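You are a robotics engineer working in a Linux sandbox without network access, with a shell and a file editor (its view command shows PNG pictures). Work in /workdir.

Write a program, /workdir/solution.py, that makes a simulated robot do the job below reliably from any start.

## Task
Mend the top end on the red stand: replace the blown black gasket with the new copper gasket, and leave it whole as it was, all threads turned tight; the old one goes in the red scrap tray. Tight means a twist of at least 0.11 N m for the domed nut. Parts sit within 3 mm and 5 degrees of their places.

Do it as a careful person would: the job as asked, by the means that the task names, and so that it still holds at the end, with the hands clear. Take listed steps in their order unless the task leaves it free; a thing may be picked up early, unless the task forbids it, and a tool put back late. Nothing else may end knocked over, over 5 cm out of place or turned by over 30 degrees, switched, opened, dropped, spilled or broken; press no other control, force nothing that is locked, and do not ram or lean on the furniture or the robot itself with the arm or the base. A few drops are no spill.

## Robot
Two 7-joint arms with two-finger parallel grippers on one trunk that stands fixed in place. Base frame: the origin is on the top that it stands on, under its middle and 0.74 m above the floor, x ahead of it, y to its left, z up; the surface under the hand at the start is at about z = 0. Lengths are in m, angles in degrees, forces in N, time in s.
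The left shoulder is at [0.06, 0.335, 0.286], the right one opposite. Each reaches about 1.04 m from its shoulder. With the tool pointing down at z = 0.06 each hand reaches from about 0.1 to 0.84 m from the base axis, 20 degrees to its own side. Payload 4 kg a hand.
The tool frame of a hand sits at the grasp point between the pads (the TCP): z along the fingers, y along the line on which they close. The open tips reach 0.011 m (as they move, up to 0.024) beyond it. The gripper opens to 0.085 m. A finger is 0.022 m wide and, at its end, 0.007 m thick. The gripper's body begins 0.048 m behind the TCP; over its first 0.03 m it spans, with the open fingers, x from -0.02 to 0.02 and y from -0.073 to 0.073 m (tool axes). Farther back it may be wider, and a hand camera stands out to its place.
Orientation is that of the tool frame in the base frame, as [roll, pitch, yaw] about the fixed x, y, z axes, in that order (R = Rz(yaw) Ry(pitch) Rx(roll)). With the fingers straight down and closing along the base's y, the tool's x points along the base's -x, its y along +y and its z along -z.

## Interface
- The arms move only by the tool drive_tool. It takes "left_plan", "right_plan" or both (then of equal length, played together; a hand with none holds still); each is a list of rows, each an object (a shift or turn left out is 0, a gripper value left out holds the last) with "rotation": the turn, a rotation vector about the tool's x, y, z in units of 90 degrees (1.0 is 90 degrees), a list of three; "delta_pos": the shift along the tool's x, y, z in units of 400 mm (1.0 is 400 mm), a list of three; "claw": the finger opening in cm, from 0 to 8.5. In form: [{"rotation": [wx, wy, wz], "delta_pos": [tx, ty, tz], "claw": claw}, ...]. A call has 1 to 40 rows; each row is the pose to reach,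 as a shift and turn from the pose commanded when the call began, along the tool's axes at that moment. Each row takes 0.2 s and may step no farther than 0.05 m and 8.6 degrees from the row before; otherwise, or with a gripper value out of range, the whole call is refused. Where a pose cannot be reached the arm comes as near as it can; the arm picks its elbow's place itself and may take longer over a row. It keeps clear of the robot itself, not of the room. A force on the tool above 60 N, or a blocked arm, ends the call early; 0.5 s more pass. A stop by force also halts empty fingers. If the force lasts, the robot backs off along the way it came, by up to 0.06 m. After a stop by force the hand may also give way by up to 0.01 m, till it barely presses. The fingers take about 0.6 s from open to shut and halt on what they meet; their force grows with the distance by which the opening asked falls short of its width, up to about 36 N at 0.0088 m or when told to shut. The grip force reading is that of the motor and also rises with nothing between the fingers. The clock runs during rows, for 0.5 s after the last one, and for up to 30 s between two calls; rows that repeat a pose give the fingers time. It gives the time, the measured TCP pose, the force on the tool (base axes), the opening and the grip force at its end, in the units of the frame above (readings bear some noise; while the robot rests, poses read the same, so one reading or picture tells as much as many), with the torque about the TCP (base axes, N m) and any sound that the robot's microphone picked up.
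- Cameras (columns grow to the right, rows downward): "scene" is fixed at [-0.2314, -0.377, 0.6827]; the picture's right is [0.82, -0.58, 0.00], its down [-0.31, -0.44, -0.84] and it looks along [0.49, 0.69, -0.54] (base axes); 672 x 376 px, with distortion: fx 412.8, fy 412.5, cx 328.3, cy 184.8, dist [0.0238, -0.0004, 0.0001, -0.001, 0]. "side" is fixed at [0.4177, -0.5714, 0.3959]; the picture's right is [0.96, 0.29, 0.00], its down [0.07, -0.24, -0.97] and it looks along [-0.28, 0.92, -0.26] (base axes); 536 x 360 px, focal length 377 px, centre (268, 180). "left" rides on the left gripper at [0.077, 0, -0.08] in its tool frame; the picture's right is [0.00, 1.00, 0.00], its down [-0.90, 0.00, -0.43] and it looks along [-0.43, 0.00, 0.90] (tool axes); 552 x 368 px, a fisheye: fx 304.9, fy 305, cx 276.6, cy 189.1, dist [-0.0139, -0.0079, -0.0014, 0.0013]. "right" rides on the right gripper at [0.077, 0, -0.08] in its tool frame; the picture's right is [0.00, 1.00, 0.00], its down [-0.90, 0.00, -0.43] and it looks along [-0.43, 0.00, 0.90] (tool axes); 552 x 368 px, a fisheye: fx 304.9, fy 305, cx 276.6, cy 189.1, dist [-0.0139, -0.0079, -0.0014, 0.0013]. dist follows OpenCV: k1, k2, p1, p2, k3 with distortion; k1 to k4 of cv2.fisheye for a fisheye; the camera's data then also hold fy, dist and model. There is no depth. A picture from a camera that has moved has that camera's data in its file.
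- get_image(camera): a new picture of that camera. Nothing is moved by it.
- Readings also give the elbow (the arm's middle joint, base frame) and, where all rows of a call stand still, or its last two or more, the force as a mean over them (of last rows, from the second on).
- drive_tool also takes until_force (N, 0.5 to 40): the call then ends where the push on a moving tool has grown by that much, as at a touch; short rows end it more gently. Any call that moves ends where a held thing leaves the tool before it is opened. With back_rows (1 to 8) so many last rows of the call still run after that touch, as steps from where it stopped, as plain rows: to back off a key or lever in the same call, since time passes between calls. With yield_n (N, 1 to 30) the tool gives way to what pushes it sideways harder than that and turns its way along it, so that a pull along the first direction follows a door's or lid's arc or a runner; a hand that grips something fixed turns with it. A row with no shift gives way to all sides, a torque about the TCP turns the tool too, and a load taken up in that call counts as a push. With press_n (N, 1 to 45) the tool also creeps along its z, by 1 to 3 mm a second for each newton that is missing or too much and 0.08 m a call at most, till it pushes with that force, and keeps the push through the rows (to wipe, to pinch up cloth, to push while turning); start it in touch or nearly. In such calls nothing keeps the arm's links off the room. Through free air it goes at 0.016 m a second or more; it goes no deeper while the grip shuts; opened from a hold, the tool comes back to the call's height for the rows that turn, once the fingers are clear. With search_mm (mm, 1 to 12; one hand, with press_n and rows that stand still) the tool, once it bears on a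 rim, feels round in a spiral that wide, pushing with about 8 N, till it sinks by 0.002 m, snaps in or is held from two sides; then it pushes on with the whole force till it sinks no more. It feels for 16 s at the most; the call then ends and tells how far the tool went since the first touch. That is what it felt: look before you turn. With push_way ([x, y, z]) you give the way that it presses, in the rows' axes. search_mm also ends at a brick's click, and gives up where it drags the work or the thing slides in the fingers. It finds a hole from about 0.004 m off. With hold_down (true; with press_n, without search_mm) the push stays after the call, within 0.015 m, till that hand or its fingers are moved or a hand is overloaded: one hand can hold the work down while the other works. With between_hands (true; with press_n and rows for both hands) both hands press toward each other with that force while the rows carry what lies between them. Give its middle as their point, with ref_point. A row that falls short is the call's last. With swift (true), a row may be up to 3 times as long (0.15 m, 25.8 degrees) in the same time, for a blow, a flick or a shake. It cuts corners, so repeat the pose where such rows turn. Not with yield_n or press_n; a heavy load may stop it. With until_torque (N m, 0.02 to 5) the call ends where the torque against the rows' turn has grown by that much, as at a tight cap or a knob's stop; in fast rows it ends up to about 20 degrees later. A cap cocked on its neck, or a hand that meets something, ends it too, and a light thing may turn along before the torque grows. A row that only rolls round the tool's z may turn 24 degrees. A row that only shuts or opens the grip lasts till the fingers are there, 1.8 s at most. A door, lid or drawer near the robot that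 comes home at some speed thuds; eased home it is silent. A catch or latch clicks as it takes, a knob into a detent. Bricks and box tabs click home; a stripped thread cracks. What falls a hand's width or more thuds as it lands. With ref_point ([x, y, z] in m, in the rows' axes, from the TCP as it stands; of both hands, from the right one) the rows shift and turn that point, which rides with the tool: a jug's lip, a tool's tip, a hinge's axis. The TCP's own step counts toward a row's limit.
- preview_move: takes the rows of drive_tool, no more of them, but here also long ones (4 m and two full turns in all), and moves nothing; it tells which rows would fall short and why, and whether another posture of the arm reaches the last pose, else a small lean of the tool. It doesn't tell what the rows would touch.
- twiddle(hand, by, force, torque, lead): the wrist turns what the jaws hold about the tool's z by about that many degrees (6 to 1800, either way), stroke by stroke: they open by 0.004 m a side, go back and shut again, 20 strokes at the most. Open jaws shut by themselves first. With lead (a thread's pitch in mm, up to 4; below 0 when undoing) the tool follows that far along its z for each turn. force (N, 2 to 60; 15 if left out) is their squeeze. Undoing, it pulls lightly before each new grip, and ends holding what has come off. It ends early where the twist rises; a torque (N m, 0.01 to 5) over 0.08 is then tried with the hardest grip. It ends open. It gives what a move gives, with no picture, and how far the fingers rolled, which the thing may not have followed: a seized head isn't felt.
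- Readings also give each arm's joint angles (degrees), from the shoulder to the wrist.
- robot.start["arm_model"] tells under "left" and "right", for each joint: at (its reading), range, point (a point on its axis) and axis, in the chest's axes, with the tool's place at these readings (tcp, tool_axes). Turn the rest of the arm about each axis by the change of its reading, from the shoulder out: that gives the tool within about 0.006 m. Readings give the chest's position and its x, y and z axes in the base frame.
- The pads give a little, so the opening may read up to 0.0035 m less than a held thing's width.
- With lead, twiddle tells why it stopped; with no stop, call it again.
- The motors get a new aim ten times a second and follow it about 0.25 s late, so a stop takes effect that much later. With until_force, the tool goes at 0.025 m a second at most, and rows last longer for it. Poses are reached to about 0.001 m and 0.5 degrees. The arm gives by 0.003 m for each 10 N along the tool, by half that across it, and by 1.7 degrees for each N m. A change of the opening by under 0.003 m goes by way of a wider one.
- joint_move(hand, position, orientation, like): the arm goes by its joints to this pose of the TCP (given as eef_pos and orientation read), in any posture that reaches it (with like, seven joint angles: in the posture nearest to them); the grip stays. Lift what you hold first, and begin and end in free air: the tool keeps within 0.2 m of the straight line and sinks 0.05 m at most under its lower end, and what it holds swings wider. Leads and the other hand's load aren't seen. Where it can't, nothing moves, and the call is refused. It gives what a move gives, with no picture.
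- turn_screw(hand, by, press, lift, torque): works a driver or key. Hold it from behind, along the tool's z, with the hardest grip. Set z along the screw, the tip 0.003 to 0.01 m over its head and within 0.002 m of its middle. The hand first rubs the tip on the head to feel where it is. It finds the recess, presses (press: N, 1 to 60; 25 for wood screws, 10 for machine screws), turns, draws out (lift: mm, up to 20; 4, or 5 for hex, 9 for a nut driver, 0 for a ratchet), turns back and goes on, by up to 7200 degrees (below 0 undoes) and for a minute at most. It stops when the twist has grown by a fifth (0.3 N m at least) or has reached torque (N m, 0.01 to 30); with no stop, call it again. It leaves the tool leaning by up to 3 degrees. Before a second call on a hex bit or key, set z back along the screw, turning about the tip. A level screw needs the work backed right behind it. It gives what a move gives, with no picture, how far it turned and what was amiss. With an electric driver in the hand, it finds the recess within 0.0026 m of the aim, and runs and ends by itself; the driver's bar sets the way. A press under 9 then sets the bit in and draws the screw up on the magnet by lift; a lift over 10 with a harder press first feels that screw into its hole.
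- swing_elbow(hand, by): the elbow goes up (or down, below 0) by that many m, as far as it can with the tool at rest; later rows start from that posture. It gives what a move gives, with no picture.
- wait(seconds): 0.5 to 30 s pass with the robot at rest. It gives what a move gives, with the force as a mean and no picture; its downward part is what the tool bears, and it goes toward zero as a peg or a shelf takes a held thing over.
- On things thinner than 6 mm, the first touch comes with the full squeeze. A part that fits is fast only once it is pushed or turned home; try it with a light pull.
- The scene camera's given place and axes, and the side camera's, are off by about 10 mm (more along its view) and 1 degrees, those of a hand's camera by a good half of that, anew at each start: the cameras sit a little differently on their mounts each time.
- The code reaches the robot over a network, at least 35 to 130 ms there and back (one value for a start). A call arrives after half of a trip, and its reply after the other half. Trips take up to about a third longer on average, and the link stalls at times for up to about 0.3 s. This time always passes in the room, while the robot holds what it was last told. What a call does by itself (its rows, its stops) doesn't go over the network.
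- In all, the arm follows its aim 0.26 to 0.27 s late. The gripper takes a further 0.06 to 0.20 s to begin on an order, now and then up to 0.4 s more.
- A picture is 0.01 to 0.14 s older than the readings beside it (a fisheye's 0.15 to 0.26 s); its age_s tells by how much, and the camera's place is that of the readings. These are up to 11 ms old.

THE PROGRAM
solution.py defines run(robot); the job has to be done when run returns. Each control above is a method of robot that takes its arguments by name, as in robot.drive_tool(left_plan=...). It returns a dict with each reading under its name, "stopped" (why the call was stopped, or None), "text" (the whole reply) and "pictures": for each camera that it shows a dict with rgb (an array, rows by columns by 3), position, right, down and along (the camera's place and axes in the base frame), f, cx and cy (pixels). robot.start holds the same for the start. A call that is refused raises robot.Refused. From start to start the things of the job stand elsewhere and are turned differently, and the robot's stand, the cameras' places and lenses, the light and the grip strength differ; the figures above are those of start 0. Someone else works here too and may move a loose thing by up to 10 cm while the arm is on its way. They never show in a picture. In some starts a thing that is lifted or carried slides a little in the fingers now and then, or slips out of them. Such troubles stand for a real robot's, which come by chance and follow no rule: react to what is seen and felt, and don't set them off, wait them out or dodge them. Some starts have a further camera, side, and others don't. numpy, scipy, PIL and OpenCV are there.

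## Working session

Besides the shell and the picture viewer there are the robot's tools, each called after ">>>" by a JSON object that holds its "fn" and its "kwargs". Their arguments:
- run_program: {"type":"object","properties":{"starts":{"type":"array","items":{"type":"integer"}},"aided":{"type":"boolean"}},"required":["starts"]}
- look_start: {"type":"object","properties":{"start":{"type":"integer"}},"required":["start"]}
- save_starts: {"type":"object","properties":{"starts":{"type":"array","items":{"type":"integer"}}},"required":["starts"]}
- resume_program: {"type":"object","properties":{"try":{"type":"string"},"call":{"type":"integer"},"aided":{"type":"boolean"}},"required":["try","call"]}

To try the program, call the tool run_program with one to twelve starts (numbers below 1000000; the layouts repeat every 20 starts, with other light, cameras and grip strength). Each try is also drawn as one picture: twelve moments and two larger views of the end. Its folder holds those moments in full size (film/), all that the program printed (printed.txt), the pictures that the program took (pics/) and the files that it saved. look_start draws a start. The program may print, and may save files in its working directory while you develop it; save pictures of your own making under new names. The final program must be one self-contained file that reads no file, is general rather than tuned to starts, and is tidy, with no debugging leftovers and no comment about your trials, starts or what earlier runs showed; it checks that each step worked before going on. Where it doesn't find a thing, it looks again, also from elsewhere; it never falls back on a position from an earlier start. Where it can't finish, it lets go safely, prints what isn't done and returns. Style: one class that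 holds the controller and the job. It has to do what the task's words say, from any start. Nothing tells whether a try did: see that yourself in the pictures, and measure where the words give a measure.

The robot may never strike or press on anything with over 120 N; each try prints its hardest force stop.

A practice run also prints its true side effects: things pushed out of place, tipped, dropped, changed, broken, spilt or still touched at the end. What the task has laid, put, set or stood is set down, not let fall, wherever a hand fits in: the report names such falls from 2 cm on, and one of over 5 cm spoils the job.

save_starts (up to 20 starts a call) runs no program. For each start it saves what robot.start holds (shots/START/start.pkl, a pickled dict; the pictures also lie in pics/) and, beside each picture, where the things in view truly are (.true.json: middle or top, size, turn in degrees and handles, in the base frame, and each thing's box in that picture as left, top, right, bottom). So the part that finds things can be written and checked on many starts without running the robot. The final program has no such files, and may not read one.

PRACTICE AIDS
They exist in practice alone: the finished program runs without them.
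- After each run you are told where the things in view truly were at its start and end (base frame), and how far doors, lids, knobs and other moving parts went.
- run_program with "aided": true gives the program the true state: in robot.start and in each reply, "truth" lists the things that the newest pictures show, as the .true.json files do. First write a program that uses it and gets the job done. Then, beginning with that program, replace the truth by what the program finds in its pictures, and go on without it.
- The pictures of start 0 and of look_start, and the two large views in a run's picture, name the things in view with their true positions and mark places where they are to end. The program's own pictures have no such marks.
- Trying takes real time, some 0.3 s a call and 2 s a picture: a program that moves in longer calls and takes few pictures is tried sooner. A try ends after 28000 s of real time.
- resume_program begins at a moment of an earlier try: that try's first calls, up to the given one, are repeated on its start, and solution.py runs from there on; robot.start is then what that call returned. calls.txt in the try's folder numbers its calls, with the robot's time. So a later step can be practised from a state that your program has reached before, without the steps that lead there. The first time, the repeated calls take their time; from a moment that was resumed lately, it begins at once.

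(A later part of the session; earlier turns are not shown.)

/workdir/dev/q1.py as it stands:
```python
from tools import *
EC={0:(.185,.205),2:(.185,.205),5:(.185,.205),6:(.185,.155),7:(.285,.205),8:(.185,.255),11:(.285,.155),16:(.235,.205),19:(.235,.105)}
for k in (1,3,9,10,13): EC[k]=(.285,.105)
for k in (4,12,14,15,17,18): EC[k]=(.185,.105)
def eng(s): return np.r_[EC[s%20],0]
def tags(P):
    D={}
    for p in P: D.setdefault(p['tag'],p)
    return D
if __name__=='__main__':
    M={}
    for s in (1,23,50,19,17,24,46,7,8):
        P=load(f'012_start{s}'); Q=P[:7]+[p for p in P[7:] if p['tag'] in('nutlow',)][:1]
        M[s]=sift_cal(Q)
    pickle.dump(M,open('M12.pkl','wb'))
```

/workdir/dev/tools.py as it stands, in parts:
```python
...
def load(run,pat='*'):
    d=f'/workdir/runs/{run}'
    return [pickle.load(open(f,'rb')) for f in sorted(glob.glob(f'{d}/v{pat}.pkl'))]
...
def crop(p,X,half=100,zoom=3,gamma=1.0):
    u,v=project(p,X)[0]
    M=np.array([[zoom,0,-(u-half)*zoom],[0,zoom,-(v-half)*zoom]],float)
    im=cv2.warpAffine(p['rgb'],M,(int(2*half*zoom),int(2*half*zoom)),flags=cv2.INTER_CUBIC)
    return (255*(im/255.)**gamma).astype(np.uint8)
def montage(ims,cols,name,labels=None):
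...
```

```bash
cd /workdir; sed -n 940,1407p dev/job.py
```

```text
            if hand > -0.002 or bare and self.air_room(place[None], heading, lean, 'solid')[0] > 0:
                merits[heading, lean] = (min(hand, 3 * hand) + 4 * fingers - 0.0001 * abs(lean)
                                         - 0.01 * sum(abs(wrap(heading - other, 180)) < 25 for other in avoid))
        return (pinching(place + up(NUT_GRIP), *way) for way in sorted(merits, key=merits.get, reverse=True))

    def hover_over_nut(self, hand):
        """Comes down gently to look at a nut from over the grasp. False if something is in the way."""
        hover = hand[0] + up(0.052)
        self.travel(level(hover, max(hover[2] + 0.01, RISE_HEIGHT)), *hand[1:], opening=0.03)
        return not self.feel(hover, 5)

    def suspects(self, last):
        """Yields places where a nut may be: its last place, if any, then where the engine's top or the bench has changed.

        The bench has also changed where the gaskets went and came from; those places come last."""
        yield from last
        gaskets = np.array([self.poses[name][0] for name in (OLD_GASKET['name'], 'rest')])
        for least in (0.13, 0.08):
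            pairs = [(self.look_from([before['hand']]), before) for before in self.overviews]
            pairs = [pair for pair in pairs if pair[0]]
            for place in self.changes(pairs, NUT_SEAT, 0.18):
                if (np.abs((place - self.engine[0]) @ self.engine[1])[:2] < (0.036, 0.042)).all():
                    yield place
            yield from sorted(self.changes(pairs, 0, least), key=lambda place: apart(gaskets, place).min() < 0.08)[:12]

    def find_nut(self, nut, failures):
        """The pose of the nut, with the hand left hovering over it; None if it is nowhere to be seen.

        `failures` holds the place and heading of each grasp that has failed so far."""
        others = [other['stud'] for other in self.nuts] + [other['place'] for other in self.nuts if other['name'] in self.taken]
        for place in self.suspects([] if failures else [nut['place']]):
            for _ in range(2):
                avoid = [heading for where, heading in failures if apart(where, place) < 0.012]
                if len(avoid) > 2 or any(apart(place, other) < 0.011 for other in others):
                    break
                self.untwist()
                hand = self.first_reachable(self.nut_grasps(place, avoid))
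                pose = hand and self.hover_over_nut(hand) and self.see_nut(self.look(), place, 0.4, others)
                if not pose:
                    break
                if apart(pose[0], place) < 0.011:
                    return pose
                place = pose[0]
        return None

    def pinch_nut(self, hand):
        """Feels down to whatever the nut lies on and grips it there, any way up. False if that failed."""
        self.move(level(hand[0], self.place[2]))
        self.settle()
        self.feel(hand[0] - up(0.01), 3)
        self.move(self.place + up(0.0015))
        self.grip(0.0)
        if 0.012 < self.opening() < 0.022 and not self.feel(self.place + up(0.01), 8):
            return True
        self.grip(0.03)
        return False

    def right_nut(self, nut, pose, failures):
        """Takes the nut below the hand to a free place. True if it stands upright there.

        One on its side is taken with the hand leaning toward its dome and set down leaning the other way;
        where there is no room for that, it is first laid where there is."""
        hand, need, lean = pinching(pose[0] + up(NUT_GRIP), self.heading, self.lean), NUT_ROOM, self.lean
        if tilt(pose) > 45:
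            dome = bearing(pose[1][:, 2])
            room, fingers = self.nut_room(pose[0], dome, -20)
            lifting = room > -0.002 and fingers > 0.0055 and not failures and self.first_reachable(
                [pinching(pose[0] + level(0.003 * pose[1][:, 2], NUT_GRIP), dome, -20)])
            if lifting:
                self.hover_over_nut(lifting)
                hand, lean = lifting, 50
            else:
                need = {**NUT_ROOM, 'next': [(dome - self.heading, -20)]}
        if not self.pinch_nut(hand):
            failures.append((pose[0], self.heading))
            return False
        failures.clear()
        return self.stand_nut(nut, need, lean)

    def recover_nut(self, nut, failures):
        """Finds a nut that is not as it was left, be it back on its stud, and stands it on a free place."""
        print(f'{nut["name"]} is not where it should be: looking for it.')
        for _ in range(2 * ATTEMPTS):
            self.taken.pop(nut['name'], None)
            nut['centred'] = False
            on_stud = apart(nut['place'], nut['stud']) < 0.05 and not failures and self.take_from_stud(nut, THREAD_START)
            pose = not on_stud and self.find_nut(nut, failures)
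            if not (on_stud or pose or self.take_from_stud(nut, THREAD_START)):
                raise RuntimeError(f'{nut["name"]} is nowhere to be seen')
            if self.right_nut(nut, pose, failures) if pose else self.stand_nut(nut):
                return
        raise RuntimeError(f'{nut["name"]} cannot be stood upright')

    def fetch_nut(self, nut):
        """Picks the nut up from the bench, on the tool's axis. False if that failed."""
        if not self.still_stands(nut):
            self.recover_nut(nut, [])
            return False
        self.taken.pop(nut['name'], None)
        self.travel(level(nut['place'], 0.048), self.heading)
        if not self.feel(level(nut['place'], NUT_GRIP), 6):
            self.grip(0.0)
            if not nut['centred']:
                self.centre_nut()
            if self.holds(NUT_WIDTH):
                return True
        self.put_down()
        self.recover_nut(nut, [(nut['place'], self.heading)])
        return False

    def centre_nut(self):
        """Shuts the fingers on the standing nut from other sides, which slides it onto the tool's axis."""
        middle, place = self.heading, self.place[None]
        for heading in (middle + 60, middle - 60, middle):
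            room = min(self.air_room(place, heading), self.ground_room(place, heading, NUT_ROOM) + 0.006)
            if heading == middle or room > 0 and self.reach([(self.place, heading, 0, None)]):
                self.drive(self.regrip(self.place, heading))

    def start_nut(self, nut):
        """Sets the held nut over the tip of its stud. False if it does not sink onto the thread."""
        sunk = THREAD_START + NUT_GRIP + 0.002
        self.measure_stroke(nut)
        if not (self.holds(NUT_WIDTH) and self.move(self.place, nut['high'])
                and self.travel(level(nut['stud'], STUD_TOP + NUT_GRIP + 0.007), nut['high'])):
            return False
        self.feel(level(nut['stud'], sunk - 0.008), 3)
        if self.holds(NUT_WIDTH) and self.tool()[0][2] > sunk:
            self.drive([(*self.here(), None)] * 3, press_n=5, search_mm=3)
        return self.holds(NUT_WIDTH) and self.tool()[0][2] < sunk + 0.002 and apart(self.place, nut['stud']) < 0.004

    def run_down(self, nut):
        """Turns the started nut down until it resists. Gives the degrees turned, or 0 if the thread did not take."""
        stroke = nut['high'] - nut['low']
        way = [(level(nut['stud'], self.place[2]), nut['high'], 0, None)]
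        for turned in np.arange(stroke, 3300, stroke):
            end = level(nut['stud'], max(THREAD_START - PITCH * turned / 360, NUT_SEAT) + NUT_GRIP)
            self.drive(way)
            if not self.drive(self.line(self.here(), (end - up(0.0006), nut['low'], 0)), until_torque=0.1):
                turned -= self.heading - nut['low']
                if turned > 1800 or self.tighten(nut) >= TORQUE_ENOUGH:
                    return turned
            if not self.holds(NUT_WIDTH) or turned - stroke < 600 <= turned and self.comes_off(nut):
                return 0
            way = self.regrip(end, nut['high'])
        return 0

    def tighten(self, nut):
        """Turns the gripped nut on in small steps until the twist is reached or the jaws begin to give.

        Gives the highest twist that lasted for three steps."""
        place, twists, narrowest = level(nut['stud'], self.place[2]), [], self.opening()
        for _ in range(36):
            if self.heading - 4 < nut['low']:
                self.drive(self.regrip(place, self.heading + 60))
            self.drive([(place, self.heading - 4, 0, None)] * 2)
            twists.append(self.reading['right_moment'][2])
            narrowest = min(narrowest, self.opening())
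            giving = narrowest < NUT_WIDTH + 0.0005 and self.opening() > narrowest + 0.001
            if len(twists) >= 3 and (np.mean(twists[-3:]) > TORQUE_AIM or giving):
                break
        nut['flats'] = self.heading + 12
        return float(np.convolve(twists, np.ones(3) / 3, 'valid').max()) if self.holds(NUT_WIDTH) else 0.0

    def put_on_nut(self, nut):
        for _ in range(2 * ATTEMPTS):
            if not self.fetch_nut(nut):
                continue
            turned = self.start_nut(nut) and self.run_down(nut)
            if turned > 1800:
                self.drive(self.regrip(level(nut['stud'], NUT_SEAT + NUT_GRIP), self.heading))
                self.tighten(nut)
                self.release()
                del nut['place']
                return
            if self.holds(NUT_WIDTH) and apart(self.place, nut['stud']) < 0.004 and not self.comes_off(nut):
                self.unscrew(nut, self.tool()[0][2] - NUT_GRIP - 0.001)
            self.park_nut(nut)
        raise RuntimeError(f'{nut["name"]} does not go onto its stud')

    def put_on_nuts(self):
        for nut in self.nuts:
            if 'place' in nut:
                self.put_on_nut(nut)

    def check_nuts(self):
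        """Goes over all nuts crosswise once more, now that the head is drawn down, and measures their twist."""
        for nut in self.nuts:
            for _ in range(3):
                self.travel(level(nut['stud'], 0.225), nut['high'] - (nut['high'] - nut['flats']) % 60, opening=NUT_OPEN)
                self.feel(level(nut['stud'], NUT_SEAT + NUT_GRIP), 8)
                self.grip(0.0)
                twist = self.tighten(nut)
                self.release()
                if twist >= TORQUE_ENOUGH:
                    print(f'{nut["name"]} is tight: {twist:.2f} N m')
                    break
            else:
                raise RuntimeError(f'{nut["name"]} bears only {twist:.2f} N m')

    # ---------------------------------------------------------------- head and gaskets

    @staticmethod
    def head_headings(pose):
        return bearing(pose[1][:, 1]) + np.array([0, 180])

    def grasps(self, model, pose):
        """Yields the hand's poses that can take the part, the best first."""
        if model is HEAD:
            for heading in self.head_headings(pose):
                yield placed(pose, HEAD_GRIP), heading, 0
            return
        heading, tab = bearing(pose[1][:, 0]) + 90, placed(pose, TAB_GRIP)
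        if tab[2] < 0.012:    # lying flat, it is caught between the corners of the pads
            corner = level(placed(pose, (0, -0.058, 0)), np.clip(tab[2], 0.002, 0.004) - 0.007)
            for lean in (15, 20, 10):
                yield corner - tool_axes(heading, lean) @ (-0.011, 0, tip_reach(TAB_WIDTH)), heading, lean
            return
        for lean in (15, 10, 5, 0):
            yield tab - PINCH * tool_axes(heading, lean)[:, 2], heading, lean

    def approach(self, model):
        """Hovers over the part's grip, having seen the part from there or else from afar. Gives its pose and the grasp."""
        seen_from_afar = False
        for _ in range(ATTEMPTS):
            self.untwist()
            pose = self.poses[model['name']]
            hand = self.first_reachable(self.grasps(model, pose))
            over = hand and self.first_reachable(
                (level(hand[0], max(hand[0][2] + lift, 0.22 if apart(hand[0], self.engine[0]) < 0.1 else 0)), *hand[1:])
                for lift in (0.085, 0.055))
            if over:
                self.travel(*over, opening=HEAD_OPEN if model is HEAD else TAB_OPEN)
                if seen_from_afar:
                    return pose, hand
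            seen = self.find(model, *([self.look()] if over else []))
            if over and np.linalg.norm(seen[0] - pose[0]) < 0.012:
                seen_from_afar = apart(self.place, hand[0]) > 0.001
                hand = not seen_from_afar and self.first_reachable(self.grasps(model, seen))
                if hand and abs(hand[1] - self.heading) < 7:
                    return seen, hand
        raise RuntimeError(f'the {model["name"]} is out of reach')

    def take(self, model, pose, hand):
        """Grips the part below the hovering hand and lifts it clear. False if it is not in the fingers then."""
        width, force, leeway = (HEAD_WIDTH, 15, 0.007) if model is HEAD else (TAB_WIDTH, 6, 0.012)
        self.move(level(hand[0], self.place[2]), *hand[1:])
        self.settle()
        touched = self.feel(hand[0], force / 2 + 1)
        if touched and self.place[2] > hand[0][2] + leeway:
            self.move(self.place + up(0.05))
            return False
        if model is OLD_GASKET and self.seated(pose, GASKET_SEAT):
            close = self.best_fit(self.look(), model, [self.gasket_seat], 'xyZ')
            if close and apart(close[0], self.engine[0]) < 0.002:
                self.gasket_seat = pose = close
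        flat = touched and model is not HEAD
        if flat:    # pressed down and squeezed gently at first, or the pads would ride up over the tab
            self.move(self.place - up(0.002))
        self.grip(width - 0.003 if flat else 0.0)
        self.note_held(model, pose)
        if flat or self.holds(width):
            self.feel(self.place + up(0.012), 10 + force)
        if flat:
            self.grip(0.0)
        if self.holds(width) and apart(pose[0], self.engine[0]) < 0.03:
            if model is HEAD and self.seated(self.poses[OLD_GASKET['name']], GASKET_SEAT):
                self.leave_gasket()
            clear = self.place + up(STUD_TOP + 0.014 - self.held_pose()[0][2] + 0.07 * np.sin(np.radians(tilt(pose))))
            for _ in range(ATTEMPTS):
                if not self.feel(clear, force) or not self.holds(width):
                    break
        if self.holds(width) and self.see_held() and (apart(pose[0], self.engine[0]) > 0.03
                                                      or self.held_pose()[0][2] > STUD_TOP + 0.004):
            return True
        self.put_down()
        return False

    def leave_gasket(self):
        """Raises the held head most of the way up the studs. If the old gasket comes along, starts over."""
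        low, heading = self.place, self.heading
        rim = placed(self.gasket_seat, GASKET_RIM)
        for _ in range(ATTEMPTS):
            self.feel(low + up(0.06), 15)
            view = self.look()
            shown = self.project(view, rim[self.visible(view, rim)])
            if not self.holds(HEAD_WIDTH) or not len(shown) or np.median(self.sample(view, shown[None])) < DARK:
                return
            self.feel(low - up(0.014), 8)
            self.feel(low - up(0.008), 25)
            self.drive([(self.place + (x, y, 0), heading + angle, 0, None) for x, y, angle in (
                (0.002, 0, 0), (-0.002, 0, 0), (0, 0.002, 0), (0, -0.002, 0), (0, 0, 3), (0, 0, -3), (0, 0, 0)) for _ in range(3)])

    def seated(self, pose, height):
        return (np.linalg.norm(pose[0] - self.engine[0] - up(height)) < 0.003
                and Rotation.from_matrix(pose[1] @ self.engine[1].T).magnitude() < np.radians(4))

    def lower_onto_studs(self, seat, width, force):
        """Threads the held part over the studs and lets go of it on its seat. False if it did not get there."""
        hand = self.first_reachable([self.hand_for((level(seat[0], STUD_TOP + 0.016), seat[1]))])
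        if not hand or not self.travel(*hand):
            return False
        for attempt in range(2 * ATTEMPTS):
            if not self.holds(width) or not self.see_held():
                return False
            place, heading, lean = self.hand_for(seat)
            height = self.held_pose()[0][2] - seat[0][2]
            if height < 0.003:
                self.release()
                return True
            self.move(place + up(height + (0.002 if attempt else -0.003)), heading, lean)
            if not attempt:
                self.settle()
            self.feel(place - up(0.004), force + attempt / 2)
            if self.holds(width) and attempt % 2 and self.held_pose()[0][2] > STUD_TOP - 0.006:
                self.drive([(*self.here(), None)] * 3, press_n=5, search_mm=4)
                self.feel(level(self.place, place[2] - 0.004), force)
        return False

    def park_head(self):
        need = {**HEAD_ROOM, 'height': self.hang()}
        if not (self.holds(HEAD_WIDTH) and self.set_down(HEAD['name'], self.engine[0], need, [self.heading], self.lean, 8)):
            self.put_down()

    def take_off_head(self):
        for _ in range(2 * ATTEMPTS):
            pose, hand = self.approach(HEAD)
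            if pose[0][2] < 0.01:
                self.taken[HEAD['name']] = pose[0], HEAD_ROOM['radius']
                return
            if self.take(HEAD, pose, hand):
                self.park_head()
        raise RuntimeError('the head does not come off')

    def straighten_carrier(self, pose):
        """Looks whether the rocker carrier has shifted on the head below the hand. If so, sets it right and gives True."""
        view = self.look()
        casting, carrier = self.spot_piece(view, CASTING, pose), self.spot_piece(view, CARRIER, pose)
        if not (casting and carrier) or apart(placed(casting, STUD_PLACES), placed(carrier, STUD_PLACES)).max() < 0.003:
            return False
        print('The rocker carrier has shifted on the head: setting it right.')
        heading = self.heading + wrap(bearing(carrier[1][:, 1]) - self.heading, 180)
        grip = carrier[0] + turn('z', heading) @ CARRIER_GRIP
        self.move(level(grip, self.place[2]), heading)
        self.settle()
        if not self.feel(grip, 6):
            self.grip(0.0)
            self.note_held(CARRIER, carrier)
            self.feel(self.place + up(0.008), 10)
            if self.holds(HEAD_WIDTH) and self.see_held():
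                place, heading, lean = self.hand_for(casting)
                self.move(place + up(0.008), heading, lean, step=0.004)
                self.settle()
        self.put_down()
        self.poses[HEAD['name']] = casting
        return True

    def put_on_head(self):
        for _ in range(2 * ATTEMPTS):
            pose, hand = self.approach(HEAD)
            if self.seated(pose, HEAD_SEAT):
                self.taken.pop(HEAD['name'], None)
                return
            if pose[0][2] < 0.01 and self.straighten_carrier(pose):
                continue
            if self.take(HEAD, pose, hand) and not self.lower_onto_studs(raised(self.engine, HEAD_SEAT), HEAD_WIDTH, 8):
                self.move(level(self.place, max(self.place[2], STUD_TOP + 0.014 + self.hang())), step=0.01)
                self.park_head()
        raise RuntimeError('the head does not go onto its seat')

    def lay_in_tray(self):
        """Lays the held gasket flat in the tray, whichever way round the arm can. False if it is not let go there."""
        for attempt in range(ATTEMPTS):
            tray = self.find(TRAY) if attempt else self.poses[TRAY['name']]
            if not self.holds(TAB_WIDTH) or not self.see_held():
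                return False
            ways = sorted((tray[1], tray[1] @ turn('z', 180)), key=lambda axes: -axes[:, 1] @ self.engine[1][:, 1])
            goals = [self.hand_for((level(tray[0], TRAY_FLOOR) + axes @ (0, 0.019, 0), axes)) for axes in ways]
            hand = self.first_reachable((place, heading, min(lean, most)) for most in (30, 8) for place, heading, lean in goals)
            if not hand:
                raise RuntimeError('the scrap tray is out of reach')
            if not self.travel(hand[0] + up(0.04), *hand[1:]):
                return False
            still = self.best_fit(self.look(), TRAY, [tray], 'xyZ')
            if still and apart(still[0], tray[0]) < 0.008:
                self.feel(hand[0] - up(0.003), 3)
                if not self.see_held():
                    return False
                if self.in_tray(self.held_pose()):
                    self.release()
                    return True
        return False

    def in_tray(self, pose):
        tray = self.poses[TRAY['name']]
        outline = (placed(pose, OLD_GASKET['points']) - tray[0]) @ tray[1]
        return bool((np.abs(outline) < [0.061, 0.084, 0.02]).all())

    def scrap_old_gasket(self):
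        for _ in range(2 * ATTEMPTS):
            pose, hand = self.approach(OLD_GASKET)
            if not self.take(OLD_GASKET, pose, hand):
                continue
            if not self.lay_in_tray():
                self.put_down()
            self.move(level(self.place, max(self.place[2], 0.2)))
            view = self.look()
            self.find(TRAY, view)
            if self.in_tray(self.find(OLD_GASKET, view)):
                return
        raise RuntimeError('the old gasket does not get into the tray')

    def put_on_new_gasket(self):
        for _ in range(2 * ATTEMPTS):
            pose, hand = self.approach(NEW_GASKET)
            if self.seated(pose, GASKET_SEAT):
                return
            if self.take(NEW_GASKET, pose, hand) and not self.lower_onto_studs(self.gasket_seat, TAB_WIDTH, 3):
                self.put_down()
        raise RuntimeError('the new gasket does not go onto its seat')

    def inspect(self):
        """A last look from above, with the hand clear: the head on its seat, the old gasket in the tray."""
        self.move(level(self.place, 0.3))
        for view in self.look_around(self.engine[0]):
            pose = self.best_fit(view, ENGINE, [self.engine], 'xyzZ')
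            if pose and self.seated(pose, 0):
                self.find(TRAY, view)
                if not self.in_tray(self.find(OLD_GASKET, view)):
                    self.scrap_old_gasket()
                return
        raise RuntimeError('the top end does not look whole')

    # ---------------------------------------------------------------- the job

    def repair(self):
        steps = [('find the parts', self.survey),
                 ('take off the nuts', self.take_off_nuts),
                 ('lift off the head', self.take_off_head),
                 ('put the old gasket in the scrap tray', self.scrap_old_gasket),
                 ('lay the new gasket', self.put_on_new_gasket),
                 ('put the head back', self.put_on_head),
                 ('screw on the nuts', self.put_on_nuts),
                 ('check that the nuts are tight', self.check_nuts),
                 ('inspect the work', self.inspect)]
        for done, (name, step) in enumerate(steps):
            if not any(self.attempt(name, step) for _ in range(3)):
                print(f'Stopped. Not done: {", ".join(name for name, _ in steps[done:])}.')
                return
        print('The top end is mended.')

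    def attempt(self, name, step):
        """Takes up a step where it stands. If it fails, lets go safely, draws the hand clear and gives False."""
        try:
            step()
            return True
        except (RuntimeError, self.robot.Refused) as trouble:
            print(f'Could not {name}: {trouble}.')
        try:
            self.adopt_measured_pose()
            self.put_down()
            self.go_home()
        except (RuntimeError, self.robot.Refused) as trouble:
            print(f'The hand could not be drawn clear: {trouble}.')
        return False


def run(robot):
    TopEndRepair(robot).repair()
```

```bash
cd /workdir; cat dev/x13.py; cat dev/mk.sh; cat dev/tail.py; echo; cat runs/038_start108/printed.txt | head -50; grep -vE "drive_tool|get_image|preview" runs/038_start108/log.txt | cut -c1-260 | tail -60
```

```text
class Dropper(TopEndRepair):
    drops, rng = 0, None
    def drive(self, way, **options):
        z = [w[0][2] for w in way]
        if (self.drops and not self.held and not options and len(way) > 12 and self.holds(NUT_WIDTH)
                and self.reading['right_grasp_force'] > 10 and max(z) - min(z) > 0.1):
            k = int(self.rng.integers(3, min(len(way) - 3, 30))); self.drops -= 1; wide = self.opening() + 0.008
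            super().drive(way[:k] + [(*w[:3], wide) for w in way[k:k + 2]])
            print('DROP', k, len(way), fmt(self.tool()[0]), 'engine', fmt(self.engine[0]), file=LOG)
            super().drive([(*self.here(), 0.0)] * 3); self.reading = {**self.reading, "stopped": "left the tool"}
            return False
        return super().drive(way, **options)
def run(robot):
    spy = Spy(robot); c = Dropper(spy); c.rng = np.random.default_rng(int(robot.start['pictures']['right']['rgb'].sum()) % 100000)
    try:
        c.survey(); nut = c.nuts[int(c.rng.integers(4))]; c.take_from_stud(nut, NUT_SEAT)
        c.drops = 1; c.park_nut(nut); print('parked')
        c.drops = 1
        for _ in range(10):
            if c.fetch_nut(nut):
                if c.start_nut(nut): print('started'); break
                c.park_nut(nut)
    except Exception as e:
        print(repr(e)); print(traceback.format_exc(), file=LOG)
#!/bin/bash
cd /workdir/dev
{ cat job.py; echo; echo "TRACE = 'leave_gasket take_from_stud comes_off measure_engine measure_stroke unscrew park_nut find_nut fetch_nut start_nut run_down tighten approach take see_held spot see_nut still_stands recover_nut pinch_nut hover_over_nut lower_onto_studs set_down in_tray lay_in_tray put_down choose_spot $*'.split()"; cat tail.py; } > ../solution.py
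python -c "import ast;ast.parse(open('/workdir/solution.py').read())"


# ---- development logging (not part of the final program)
import pickle, sys, traceback, time
LOG = open('log.txt', 'w', buffering=1)
def fmt(x, d=1):
    if isinstance(x, dict): return x.get('name', 'dict')
    if isinstance(x, tuple) and len(x) == 2 and getattr(x[1], 'shape', None) == (3, 3):
        return f'{fmt(x[0])}/{np.round(Rotation.from_matrix(x[1]).as_euler("xyz", degrees=True), 1).tolist()}'.replace(' ', '')
    if isinstance(x, np.ndarray) and x.shape == (3,): return str(np.round(x * 1000, d).tolist()).replace(' ', '')
    if isinstance(x, (tuple, list)) and len(x) < 5: return '(' + ' '.join(fmt(y) for y in x) + ')'
    if isinstance(x, (float, np.floating)): return f'{x:.3f}'
    if isinstance(x, (bool, np.bool_, int, str, type(None))): return str(x)
    return '.'
def chain():
    f, names = sys._getframe(2), []
    while f:
        if f.f_code.co_name in vars(TopEndRepair) and f.f_code.co_name not in ('repair', 'drive', 'move'): names.append(f.f_code.co_name)
        f = f.f_back
    return names
class Spy:
    def __init__(s, robot): s.r, s.start, s.Refused, s.n, s.last, s.k = robot, robot.start, robot.Refused, 0, robot.start, 0
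    def __getattr__(s, name):
        def call(**kw):
            r = getattr(s.r, name)(**kw); s.k += 1
            if name == 'preview_move':
                if r.get('right hand would fall short'): print('      preview', len(kw['right_plan']), str(r['right hand would fall short'])[:110], file=LOG)
            elif name == 'get_image':
                p = dict(r['pictures'][kw['camera']]); p.update({k: v for k, v in s.last.items() if k.startswith('right_') or k == 't'})
                p['truth'], p['tag'] = r.get('truth'), '.'.join(chain()[::-1][:-1][-2:]); pickle.dump(p, open(f'v{s.n:03d}.pkl', 'wb'))
                print(f'   PIC {s.n} {p["tag"]}', file=LOG); s.n += 1
            else:
                s.last = r; o = {k: v for k, v in kw.items() if k not in ('right_plan', 'position', 'orientation', 'like')}
                sound = {k[:24]: str(v)[:90] for k, v in r.items() if 'sound' in k or 'heard' in k or 'out of reach' in k}
                print(f'#{s.k} {r["t"]:.1f} {"<".join(chain()[:2])} n{len(kw.get("right_plan", []))} {fmt(np.array(r["right_eef_pos"]))} h{wrap(r["right_orientation"][2]):.1f} F{r["right_contact_force"]} M{r["right_moment"]} o{r["right_opening"]*1000:.1f} g{r["right_grasp_force"]} {o or ""} {"STOP " + r["stopped"][:110] if r["stopped"] else ""} {sound or ""} J{r["right_joint angles"]}'.replace(', ', ','), file=LOG)
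            return r
        return call
def traced(name):
    inner = getattr(TopEndRepair, name)
    def outer(self, *a, **k):
        try: out = inner(self, *a, **k)
        except Exception as e:
            print(f'  = {name} RAISED {e!r}', file=LOG); raise
        extra = ''
        if name == 'see_held' and self.held: extra = fmt(self.held_pose()) + ' rel ' + fmt(self.held[1:])
        if name == 'measure_engine' and self.engine: extra = fmt(self.engine) + str(self.mount.round(4)); pickle.dump((self.mount, self.engine, self.poses, self.bench, self.taken), open('state.pkl', 'wb'))
        if name in ('measure_stroke', 'park_nut', 'fetch_nut', 'still_stands'): extra = ' '.join(f'{k}={fmt(v)}' for k, v in a[0].items() if k != 'name')
        print(f'  = {name}({" ".join(fmt(x) for x in a if not (isinstance(x, dict) and "image" in x))}) -> {fmt(out)} {extra}', file=LOG)
        return out
    setattr(TopEndRepair, name, outer)
for _name in TRACE:
    if hasattr(TopEndRepair, _name): traced(_name)
def run(robot):
    try: TopEndRepair(Spy(robot)).repair()
    except Exception:
        print(traceback.format_exc()[-900:]); print(traceback.format_exc(), file=LOG)

nut 2 is not where it should be: looking for it.
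parked
RuntimeError('there is no room to turn nut 2')
DROP 15 26 [349.5,0.6,239.8] engine [185.3,254.5,0.0]
#83 199.6 travel<set_down n3 [349.5,0.6,239.8] h104.7 F[0.0,-0.3,0.5] M[-0.03,0.0,-0.02] o0.0 g24.4    J[31.3,23.6,-24.9,92.0,10.5,66.9,46.2]
  = set_down(nut 2 [89.4,370.5,0.0] dict . 0 2.500) -> False 
#86 202.9 travel<hover_over_nut n10 [350.0,0.3,149.5] h44.9 F[0.4,0.0,-0.2] M[-0.03,-0.02,0.0] o29.9 g0.1    J[61.0,28.2,18.1,102.0,-11.0,51.6,6.9]
#87 207.3 feel<hover_over_nut n19 [349.7,0.6,79.7] h45.0 F[-0.4,0.3,0.2] M[0.0,-0.01,-0.03] o29.9 g0.0 {'until_force': 5}   J[58.9,35.0,15.2,106.2,-13.7,40.6,9.1]
  = hover_over_nut(([349.4,0.6,27.5] 45.000 0)) -> True 
   PIC 6 recover_nut.find_nut
  = see_nut([349.4,0.6,0.0] 0.400 ([209.3,225.5,0.0] [161.3,283.5,0.0] [209.3,283.5,0.0] [161.3,225.5,0.0])) -> [350.8,-4.5,0.0]/[0.0,0.0,15.0] 
  = find_nut(nut 2 ()) -> [350.8,-4.5,0.0]/[0.0,0.0,15.0] 
#89 208.5 pinch_nut<right_nut n2 [350.5,-4.6,79.5] h45.0 F[0.2,-0.6,0.8] M[-0.03,0.0,-0.03] o29.9 g0.0    J[58.3,34.7,15.1,106.9,-13.6,40.1,9.6]
#90 212.3 feel<pinch_nut n17 [351.2,-5.1,23.4] h45.0 F[-0.5,0.0,0.6] M[-0.03,-0.02,-0.01] o29.9 g0.0 {'until_force': 3} STOP stopped in row 16 (right hand): the force on the tool changed by as much as was asked; the commanded pose now   J[57.1,41.3,13.5,108.7,
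#91 213.1 pinch_nut<right_nut n1 [351.0,-5.2,25.1] h45.0 F[0.6,0.3,0.1] M[-0.02,0.01,0.0] o29.9 g0.1    J[57.1,41.1,13.6,108.7,-17.2,32.2,12.8]
#92 214.2 grip<pinch_nut n2 [351.2,-4.7,26.0] h45.0 F[0.1,0.2,1.3] M[-0.03,-0.01,-0.01] o13.9 g31.7    J[57.1,41.0,13.6,108.7,-17.2,32.2,12.8]
#93 215.6 feel<pinch_nut n4 [351.2,-4.6,35.4] h45.0 F[0.0,-0.7,-0.6] M[0.0,0.0,0.04] o13.9 g32.3 {'until_force': 8}   J[57.5,39.9,14.1,108.5,-16.7,33.6,12.4]
  = pinch_nut(([350.8,-4.5,27.5] 45.000 0)) -> True 
  = choose_spot([89.4,370.5,0.0] dict . 0) -> ([350.3,-0.5,27.5] 105.000 0) 
#96 221.4 travel<set_down n25 [350.6,-0.8,58.0] h104.8 F[-0.2,0.6,0.0] M[0.03,-0.01,0.0] o13.9 g31.4    J[52.6,37.0,6.1,107.2,-6.2,36.0,62.0]
#97 224.0 feel<set_down n12 [350.3,-0.5,25.7] h104.7 F[0.1,0.7,0.8] M[-0.01,0.02,0.02] o13.9 g31.4 {'until_force': 2.5} STOP stopped in row 11 (right hand): the force on the tool changed by as much as was asked; the commanded pose now   J[51.9,40.8,5.1,108.0,-
#98 225.3 grip<release n2 [350.3,-0.5,25.6] h104.7 F[-0.5,0.0,0.4] M[0.02,-0.03,0.02] o28.2 g0.1    J[51.9,40.8,5.1,108.0,-6.3,31.3,62.0]
  = set_down(nut 2 [89.4,370.5,0.0] dict . 0 2.500) -> True 
#101 227.2 travel<still_stands n6 [350.8,-0.8,80.7] h105.2 F[0.2,0.2,-0.5] M[0.02,0.01,-0.02] o29.9 g0.1    J[52.1,34.4,5.4,106.1,-4.7,39.6,61.2]
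#102 228.0 settle<travel n1 [349.8,-0.3,79.7] h104.7 F[0.2,0.3,-0.5] M[-0.02,-0.02,0.06] o29.9 g0.0    J[52.3,34.6,5.5,106.2,-4.9,39.4,60.7]
   PIC 7 stand_nut.still_stands
  = see_nut([350.3,-0.5,0.0] 0.330) -> [350.5,-1.3,0.0]/[0.0,0.0,15.0] 
  = still_stands(nut 2) -> True stud=[161.3,283.5,0.0] low=-30.023 high=29.977 place=[350.5,-1.3,0.0] centred=False heading=105.000
  = right_nut(nut 2 [350.8,-4.5,0.0]/[0.0,0.0,15.0] ()) -> True 
  = recover_nut(nut 2 ()) -> None 
  = park_nut(nut 2) -> None stud=[161.3,283.5,0.0] low=-30.023 high=29.977 place=[350.5,-1.3,0.0] centred=False heading=105.000
#106 229.3 travel<still_stands n2 [350.9,-0.9,79.8] h104.7 F[0.0,0.4,0.2] M[0.0,0.0,-0.01] o29.9 g0.0    J[52.1,34.6,5.5,106.1,-4.9,39.5,60.8]
   PIC 8 fetch_nut.still_stands
  = see_nut([350.5,-1.3,0.0] 0.330) -> [351.0,-1.0,0.0]/[0.0,0.0,15.0] 
  = still_stands(nut 2) -> True stud=[161.3,283.5,0.0] low=-30.023 high=29.977 place=[351.0,-1.0,0.0] centred=False heading=105.000
#109 231.1 travel<fetch_nut n5 [350.6,-1.1,48.2] h104.7 F[0.5,0.0,0.2] M[0.02,-0.02,-0.05] o29.9 g0.0    J[51.6,38.1,4.7,107.3,-5.1,34.7,61.0]
#110 233.1 feel<fetch_nut n7 [350.7,-0.8,27.2] h104.7 F[-0.9,-0.6,-0.2] M[0.02,0.01,0.02] o29.9 g0.0 {'until_force': 6}   J[51.2,40.7,4.2,107.8,-5.2,31.6,61.1]
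#111 234.5 grip<fetch_nut n2 [350.7,-0.8,27.1] h104.7 F[0.3,0.3,-0.2] M[-0.02,0.0,-0.02] o13.8 g31.5    J[51.3,40.7,4.2,107.8,-5.2,31.6,61.1]
#113 237.4 centre_nut<fetch_nut n6 [350.6,-0.5,27.3] h44.8 F[0.1,-0.3,0.1] M[-0.01,0.01,-0.02] o13.8 g32.3    J[61.8,41.7,19.9,108.3,-24.2,34.1,18.6]
#114 240.4 centre_nut<fetch_nut n6 [350.6,-0.7,27.4] h104.9 F[0.0,0.2,0.0] M[0.03,0.01,0.04] o13.8 g31.9    J[51.7,40.7,4.7,107.8,-5.5,31.8,61.5]
  = fetch_nut(nut 2) -> True stud=[161.3,283.5,0.0] low=-30.023 high=29.977 place=[351.0,-1.0,0.0] centred=False heading=105.000
#117 242.6 travel<measure_stroke n8 [351.0,-0.9,239.5] h104.9 F[-0.1,-0.8,0.0] M[-0.01,0.03,-0.01] o22.4 g0.0   {'heard': 'thud'} J[53.3,21.1,7.3,93.3,-3.2,65.7,59.7]
DROP 6 31 [351.0,-0.9,239.5] engine [185.3,254.5,0.0]
#118 244.0 travel<measure_stroke n3 [351.1,-0.9,239.4] h104.9 F[-0.2,0.1,-0.4] M[-0.02,0.01,-0.03] o0.1 g23.6    J[53.3,21.1,7.3,93.3,-3.2,65.7,59.7]
  = measure_stroke RAISED RuntimeError('there is no room to turn nut 2')
  = start_nut RAISED RuntimeError('there is no room to turn nut 2')
Traceback (most recent call last):
  File "solution.py", line 1487, in run
    if c.start_nut(nut): print('started'); break
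       ~~~~~~~~~~~^^^^^
  File "solution.py", line 1450, in outer
    try: out = inner(self, *a, **k)
               ~~~~~^^^^^^^^^^^^^^^
  File "solution.py", line 1061, in start_nut
    self.measure_stroke(nut)
    ~~~~~~~~~~~~~~~~~~~^^^^^
  File "solution.py", line 1450, in outer
    try: out = inner(self, *a, **k)
               ~~~~~^^^^^^^^^^^^^^^
  File "solution.py", line 856, in measure_stroke
    raise RuntimeError(f'there is no room to turn {nut["name"]}')
RuntimeError: there is no room to turn nut 2
```

```bash
cd /workdir; cat runs/038_start112/printed.txt | head -50; grep -E "^  =|DROP|PIC" runs/038_start112/log.txt | cut -c1-230 | tail -80
```

```text
nut 4 is not where it should be: looking for it.
parked
nut 4 is not where it should be: looking for it.
RuntimeError('nut 4 is nowhere to be seen')
   PIC 0 survey.look_from
   PIC 1 measure_engine.look_from
   PIC 2 measure_engine.look_from
   PIC 3 measure_engine.look_from
   PIC 4 measure_engine.look_from
   PIC 5 measure_engine.look_from
  = spot(scrap tray [183.9,105.5,0.0] 0.030) -> [169.8,-83.6,0.0]/[0.0,0.0,179.4] 
  = spot(new gasket [183.9,105.5,0.0] 0.030) -> None 
  = spot(new gasket [183.9,105.5,0.0] 0.330) -> [320.4,-46.9,22.5]/[0.0,0.0,-14.8] 
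  = choose_spot([183.9,105.5,0.0] dict .) -> ([315.9,105.5,59.5] 90.029 0) 
  = measure_engine() -> True [183.9,105.5,0.0]/[0.0,0.0,0.0][-0.0012 -0.0062 -0.0141  0.0003  0.0018 -0.0037]
  = measure_stroke(nut 4) -> None stud=[159.9,76.5,0.0] low=-73.810 high=226.190
  = comes_off(nut 4) -> False 
  = comes_off(nut 4) -> False 
  = comes_off(nut 4) -> True 
  = unscrew(nut 4 0.173) -> None 
  = take_from_stud(nut 4 0.173) -> True 
  = choose_spot([88.0,-10.5,0.0] dict . 0) -> ([378.9,39.5,27.5] 135.000 0) 
DROP 9 27 [279.8,55.8,239.9] engine [183.9,105.5,0.0]
  = set_down(nut 4 [88.0,-10.5,0.0] dict . 0 2.500) -> False 
  = hover_over_nut(([280.8,50.5,27.5] -75.000 -20)) -> True 
   PIC 6 recover_nut.find_nut
  = see_nut([279.3,56.3,0.0] 0.400 ([207.9,76.5,0.0] [159.9,134.5,0.0] [207.9,134.5,0.0] [159.9,76.5,0.0])) -> None 
   PIC 7 suspects.look_from
   PIC 8 suspects.look_from
   PIC 9 suspects.look_from
   PIC 10 suspects.look_from
   PIC 11 suspects.look_from
   PIC 12 suspects.look_from
  = hover_over_nut(([265.9,59.5,27.5] -0.000 -20)) -> True 
   PIC 13 recover_nut.find_nut
  = see_nut([259.9,59.5,0.0] 0.400 ([207.9,76.5,0.0] [159.9,134.5,0.0] [207.9,134.5,0.0] [159.9,76.5,0.0])) -> [258.3,60.0,0.0]/[0.0,0.0,45.0] 
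  = find_nut(nut 4 ()) -> [258.3,60.0,0.0]/[0.0,0.0,45.0] 
  = pinch_nut(([264.3,60.0,27.5] -0.000 -20)) -> True 
  = choose_spot([88.0,-10.5,0.0] dict . -20) -> ([374.7,43.7,27.5] 135.000 -20) 
  = set_down(nut 4 [88.0,-10.5,0.0] dict . -20 2.500) -> True 
   PIC 14 stand_nut.still_stands
  = see_nut([378.9,38.6,0.0] 0.330) -> [377.5,40.0,0.0]/[0.0,0.0,0.0] 
  = still_stands(nut 4) -> True stud=[159.9,76.5,0.0] low=-73.810 high=226.190 place=[377.5,40.0,0.0] centred=False heading=135.000
  = right_nut(nut 4 [258.3,60.0,0.0]/[0.0,0.0,45.0] ()) -> True 
  = recover_nut(nut 4 ()) -> None 
  = park_nut(nut 4) -> None stud=[159.9,76.5,0.0] low=-73.810 high=226.190 place=[377.5,40.0,0.0] centred=False heading=135.000
   PIC 15 fetch_nut.still_stands
  = see_nut([377.5,40.0,0.0] 0.330) -> [376.9,39.8,0.0]/[0.0,0.0,0.0] 
  = still_stands(nut 4) -> True stud=[159.9,76.5,0.0] low=-73.810 high=226.190 place=[376.9,39.8,0.0] centred=False heading=135.000
  = fetch_nut(nut 4) -> True stud=[159.9,76.5,0.0] low=-73.810 high=226.190 place=[376.9,39.8,0.0] centred=False heading=135.000
DROP 27 38 [196.7,71.0,240.8] engine [183.9,105.5,0.0]
  = measure_stroke(nut 4) -> None stud=[159.9,76.5,0.0] low=-73.810 high=226.190 place=[376.9,39.8,0.0] centred=False heading=135.000
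  = start_nut(nut 4) -> False 
  = measure_stroke(nut 4) -> None stud=[159.9,76.5,0.0] low=-73.810 high=226.190 place=[196.7,70.9,0.0] centred=False heading=135.000
  = unscrew(nut 4 0.181) -> None 
  = take_from_stud(nut 4 0.181) -> False 
   PIC 16 suspects.look_from
   PIC 17 suspects.look_from
   PIC 18 suspects.look_from
   PIC 19 suspects.look_from
   PIC 20 suspects.look_from
   PIC 21 suspects.look_from
  = hover_over_nut(([204.9,0.3,27.5] 240.000 -20)) -> True 
   PIC 22 recover_nut.find_nut
  = see_nut([207.9,5.5,0.0] 0.400 ([207.9,76.5,0.0] [159.9,134.5,0.0] [207.9,134.5,0.0] [159.9,76.5,0.0])) -> None 
   PIC 23 suspects.look_from
   PIC 24 suspects.look_from
   PIC 25 suspects.look_from
   PIC 26 suspects.look_from
   PIC 27 suspects.look_from
   PIC 28 suspects.look_from
  = hover_over_nut(([214.9,4.5,27.5] -90.000 -20)) -> True 
   PIC 29 recover_nut.find_nut
  = see_nut([214.9,10.5,0.0] 0.400 ([207.9,76.5,0.0] [159.9,134.5,0.0] [207.9,134.5,0.0] [159.9,76.5,0.0])) -> None 
  = find_nut(nut 4 ()) -> None 
  = measure_stroke(nut 4) -> None stud=[159.9,76.5,0.0] low=-73.810 high=226.190 place=[196.7,70.9,0.0] centred=False heading=135.000
  = unscrew(nut 4 0.181) -> None 
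  = take_from_stud(nut 4 0.181) -> False 
  = recover_nut RAISED RuntimeError('nut 4 is nowhere to be seen')
  = park_nut RAISED RuntimeError('nut 4 is nowhere to be seen')
```

```bash
cd /workdir; cat dev/t0.py; cat dev/tools.py; ls runs/038_start112 | head -80
```

```text
from q1 import *
import job, time, json
from job import *
class Fake:
    class Refused(Exception): pass
    def __init__(s,p): s.start=p; s.p=p
    def get_image(s,camera): return {'pictures':{'right':s.p}}
    def preview_move(s,**k): return {}
def ctl(p):
    p=dict(p); p.setdefault('right_joint angles',[0]*7)
    return TopEndRepair(Fake(p))
def view(c,p):
    c.robot.p=p; c.reading=p; v=c.look(); v['tag']=p['tag']; v['rgb']=p['rgb']; v['truth']=p.get('truth'); return v
def things(s):
    T={}
    for f in glob.glob(f'/workdir/shots/{s%20}/pics/*.true.json'):
        for x in json.load(open(f))['things']: T[x['name']]=x
    return T
def tr(v,name):
    for x in v['truth'] or []:
        if x['name']==name: return x
def over(c,v,model,pose,half=130,zoom=2.5):
    seen,px,n=c.outline(v,model,pose); u,w=c.project(v,pose[0][None])[0]
    M=np.array([[zoom,0,-(u-half)*zoom],[0,zoom,-(w-half)*zoom]],float)
    im=cv2.warpAffine(v['rgb'],M,(int(2*half*zoom),)*2,flags=cv2.INTER_CUBIC); im=(255*(im/255.)**0.7).astype(np.uint8)
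    for p in px: cv2.circle(im,tuple(np.rint(M@[*p,1]).astype(int)),1,(0,255,0),-1)
    return im
if __name__=='__main__':
    P=load('012_start1'); print([p['tag'] for p in P]); print(P[0].keys())
    for r in sorted(glob.glob('/workdir/runs/008*')): print(r,[p['tag'] for p in load(os.path.basename(r))][:9])
    print(things(1))
import pickle,glob,sys,os
import numpy as np, cv2
from scipy.spatial.transform import Rotation as Rot
def load(run,pat='*'):
    d=f'/workdir/runs/{run}'
    return [pickle.load(open(f,'rb')) for f in sorted(glob.glob(f'{d}/v{pat}.pkl'))]
def cam_axes(p):
    return np.array([p['right'],p['down'],p['along']],float).T
def project(p,X,C=None,A=None):
    C=np.array(p['position']) if C is None else C
    A=cam_axes(p) if A is None else A
    v=(np.atleast_2d(X)-C)@A
    if p.get('model')=='fisheye':
        r=np.hypot(v[:,0],v[:,1]); th=np.arctan2(r,v[:,2]); k=p['dist']
        td=th*(1+k[0]*th**2+k[1]*th**4+k[2]*th**6+k[3]*th**8)
        s=td/np.maximum(r,1e-12)
        return np.c_[p['f']*v[:,0]*s+p['cx'],p['fy']*v[:,1]*s+p['cy']]
    x=v[:,0]/v[:,2];y=v[:,1]/v[:,2]
    if p.get('model')=='radial':
        k=p['dist'];r2=x*x+y*y;g=1+k[0]*r2+k[1]*r2*r2+k[4]*r2**3
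        x,y=x*g+2*k[2]*x*y+k[3]*(r2+2*x*x),y*g+k[2]*(r2+2*y*y)+2*k[3]*x*y
    return np.c_[p['f']*x+p['cx'],p.get('fy',p['f'])*y+p['cy']]
def crop(p,X,half=100,zoom=3,gamma=1.0):
    u,v=project(p,X)[0]
    M=np.array([[zoom,0,-(u-half)*zoom],[0,zoom,-(v-half)*zoom]],float)
    im=cv2.warpAffine(p['rgb'],M,(int(2*half*zoom),int(2*half*zoom)),flags=cv2.INTER_CUBIC)
    return (255*(im/255.)**gamma).astype(np.uint8)
def montage(ims,cols,name,labels=None):
    h=max(i.shape[0] for i in ims);w=max(i.shape[1] for i in ims)
    rows=(len(ims)+cols-1)//cols
    W=np.zeros((rows*h,cols*w,3),np.uint8)
    for k,i in enumerate(ims):
        if i.ndim==2: i=np.dstack([i]*3)
        i=np.ascontiguousarray(i)
        if labels: 
            i=i.copy(); cv2.putText(i,str(labels[k]),(3,14),0,0.5,(255,255,0),1,cv2.LINE_AA)
        W[(k//cols)*h:(k//cols)*h+i.shape[0],(k%cols)*w:(k%cols)*w+i.shape[1]]=i
    cv2.imwrite(f'/workdir/pics/{name}.png',W[:,:,::-1])
from scipy.optimize import least_squares
def rays_cam(p,uv):
    uv=np.atleast_2d(uv).astype(float)
    x=(uv[:,0]-p['cx'])/p['f'];y=(uv[:,1]-p['cy'])/p['fy'];td=np.hypot(x,y);th=td.copy();k=p['dist']
    for i in range(6): th=td/(1+k[0]*th**2+k[1]*th**4+k[2]*th**6+k[3]*th**8)
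    s=np.sin(th)/np.maximum(td,1e-9)
    return np.c_[x*s,y*s,np.cos(th)]
def corr(p,m):
    A=Rot.from_matrix(cam_axes(p)).as_matrix()
    return np.array(p['position'])+A@m[:3],A@Rot.from_rotvec(m[3:6]).as_matrix()
def fixed(p,m):
    C,A=corr(p,m);q=dict(p);q['position']=C;q['right'],q['down'],q['along']=A.T;return q
def sift_cal(P,verbose=True):
    sift=cv2.SIFT_create(contrastThreshold=0.02,enable_precise_upscale=True)
    F=[]
    for p in P:
        g=cv2.cvtColor(p['rgb'],cv2.COLOR_RGB2GRAY);mask=np.full(g.shape,255,np.uint8);mask[225:]=0
        k,d=sift.detectAndCompute(g,mask);F.append((rays_cam(p,[x.pt for x in k]),d))
    M=[];bf=cv2.BFMatcher()
    for i in range(len(P)):
        for j in range(i):
            if np.linalg.norm(np.array(P[i]['position'])-P[j]['position'])<0.03: continue
            m=[(a.queryIdx,a.trainIdx) for a,b in bf.knnMatch(F[i][1],F[j][1],k=2) if a.distance<0.7*b.distance]
            if len(m)>3: m=np.array(m);M.append((i,j,F[i][0][m[:,0]],F[j][0][m[:,1]]))
    def res(m):
        cs=[corr(p,m) for p in P];out=[]
        for i,j,a,b in M:
            a=a@cs[i][1].T;b=b@cs[j][1].T;t=cs[j][0]-cs[i][0]
            na=np.cross(t,a);nb=np.cross(t,b)
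            out.append(305*(na*b).sum(1)/np.sqrt((na**2).sum(1)+(nb**2).sum(1)))
        return np.concatenate(out)
    m=np.zeros(6)
    for fs in (5,1.5,0.5):
        r=least_squares(res,m,loss='cauchy',f_scale=fs,x_scale=[0.001]*3+[0.003]*3);m=r.x
    e=res(m)
    if verbose: print('n',len(e),'inl',(abs(e)<1).sum(),'rms',e[abs(e)<1].std().round(2),'t',(m[:3]*1000).round(2),'w',np.degrees(m[3:]).round(2))
    return m
def ortho(p,O,U,V,hu,hv,res=0.0002,grid=0.005,gamma=1.0):
    a=np.arange(-hu,hu+1e-9,res);b=np.arange(-hv,hv+1e-9,res)
    X=np.array(O)+a[None,:,None]*np.array(U)-b[:,None,None]*np.array(V)
    uv=project(p,X.reshape(-1,3)).reshape(len(b),len(a),2).astype(np.float32)
    im=cv2.remap(p['rgb'],uv[...,0],uv[...,1],cv2.INTER_CUBIC)
    im=(255*(im/255.)**gamma).astype(np.uint8)
    if grid:
        for x in np.arange(-int(hu/grid),int(hu/grid)+1):
            for y in np.arange(-int(hv/grid),int(hv/grid)+1):
                c=(int(round((x*grid+hu)/res)),int(round((hv-y*grid)/res)))
                cv2.circle(im,c,2 if x%2==0 and y%2==0 else 0,(255,0,255) if x and y else (0,255,0),-1)
    return im
calls.txt
film
film.png
log.txt
pics
printed.txt
solution.py
state.pkl
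v000.pkl
v001.pkl
v002.pkl
v003.pkl
v004.pkl
v005.pkl
v006.pkl
v007.pkl
v008.pkl
v009.pkl
v010.pkl
v011.pkl
v012.pkl
v013.pkl
v014.pkl
v015.pkl
v016.pkl
v017.pkl
v018.pkl
v019.pkl
v020.pkl
v021.pkl
v022.pkl
v023.pkl
v024.pkl
v025.pkl
v026.pkl
v027.pkl
v028.pkl
v029.pkl
```

```bash
cd /workdir/dev; cat > w5.py <<'E'
from t0 import *
P=load('038_start112')
X=np.array([0.21,0.014,0.007])
ims=[crop(P[i],X,60,4,0.7) for i in (22,29,16,17,18,19)]
montage(ims,3,'n112',[22,29,16,17,18,19])
E
python w5.py
```

```text
(no output)
```

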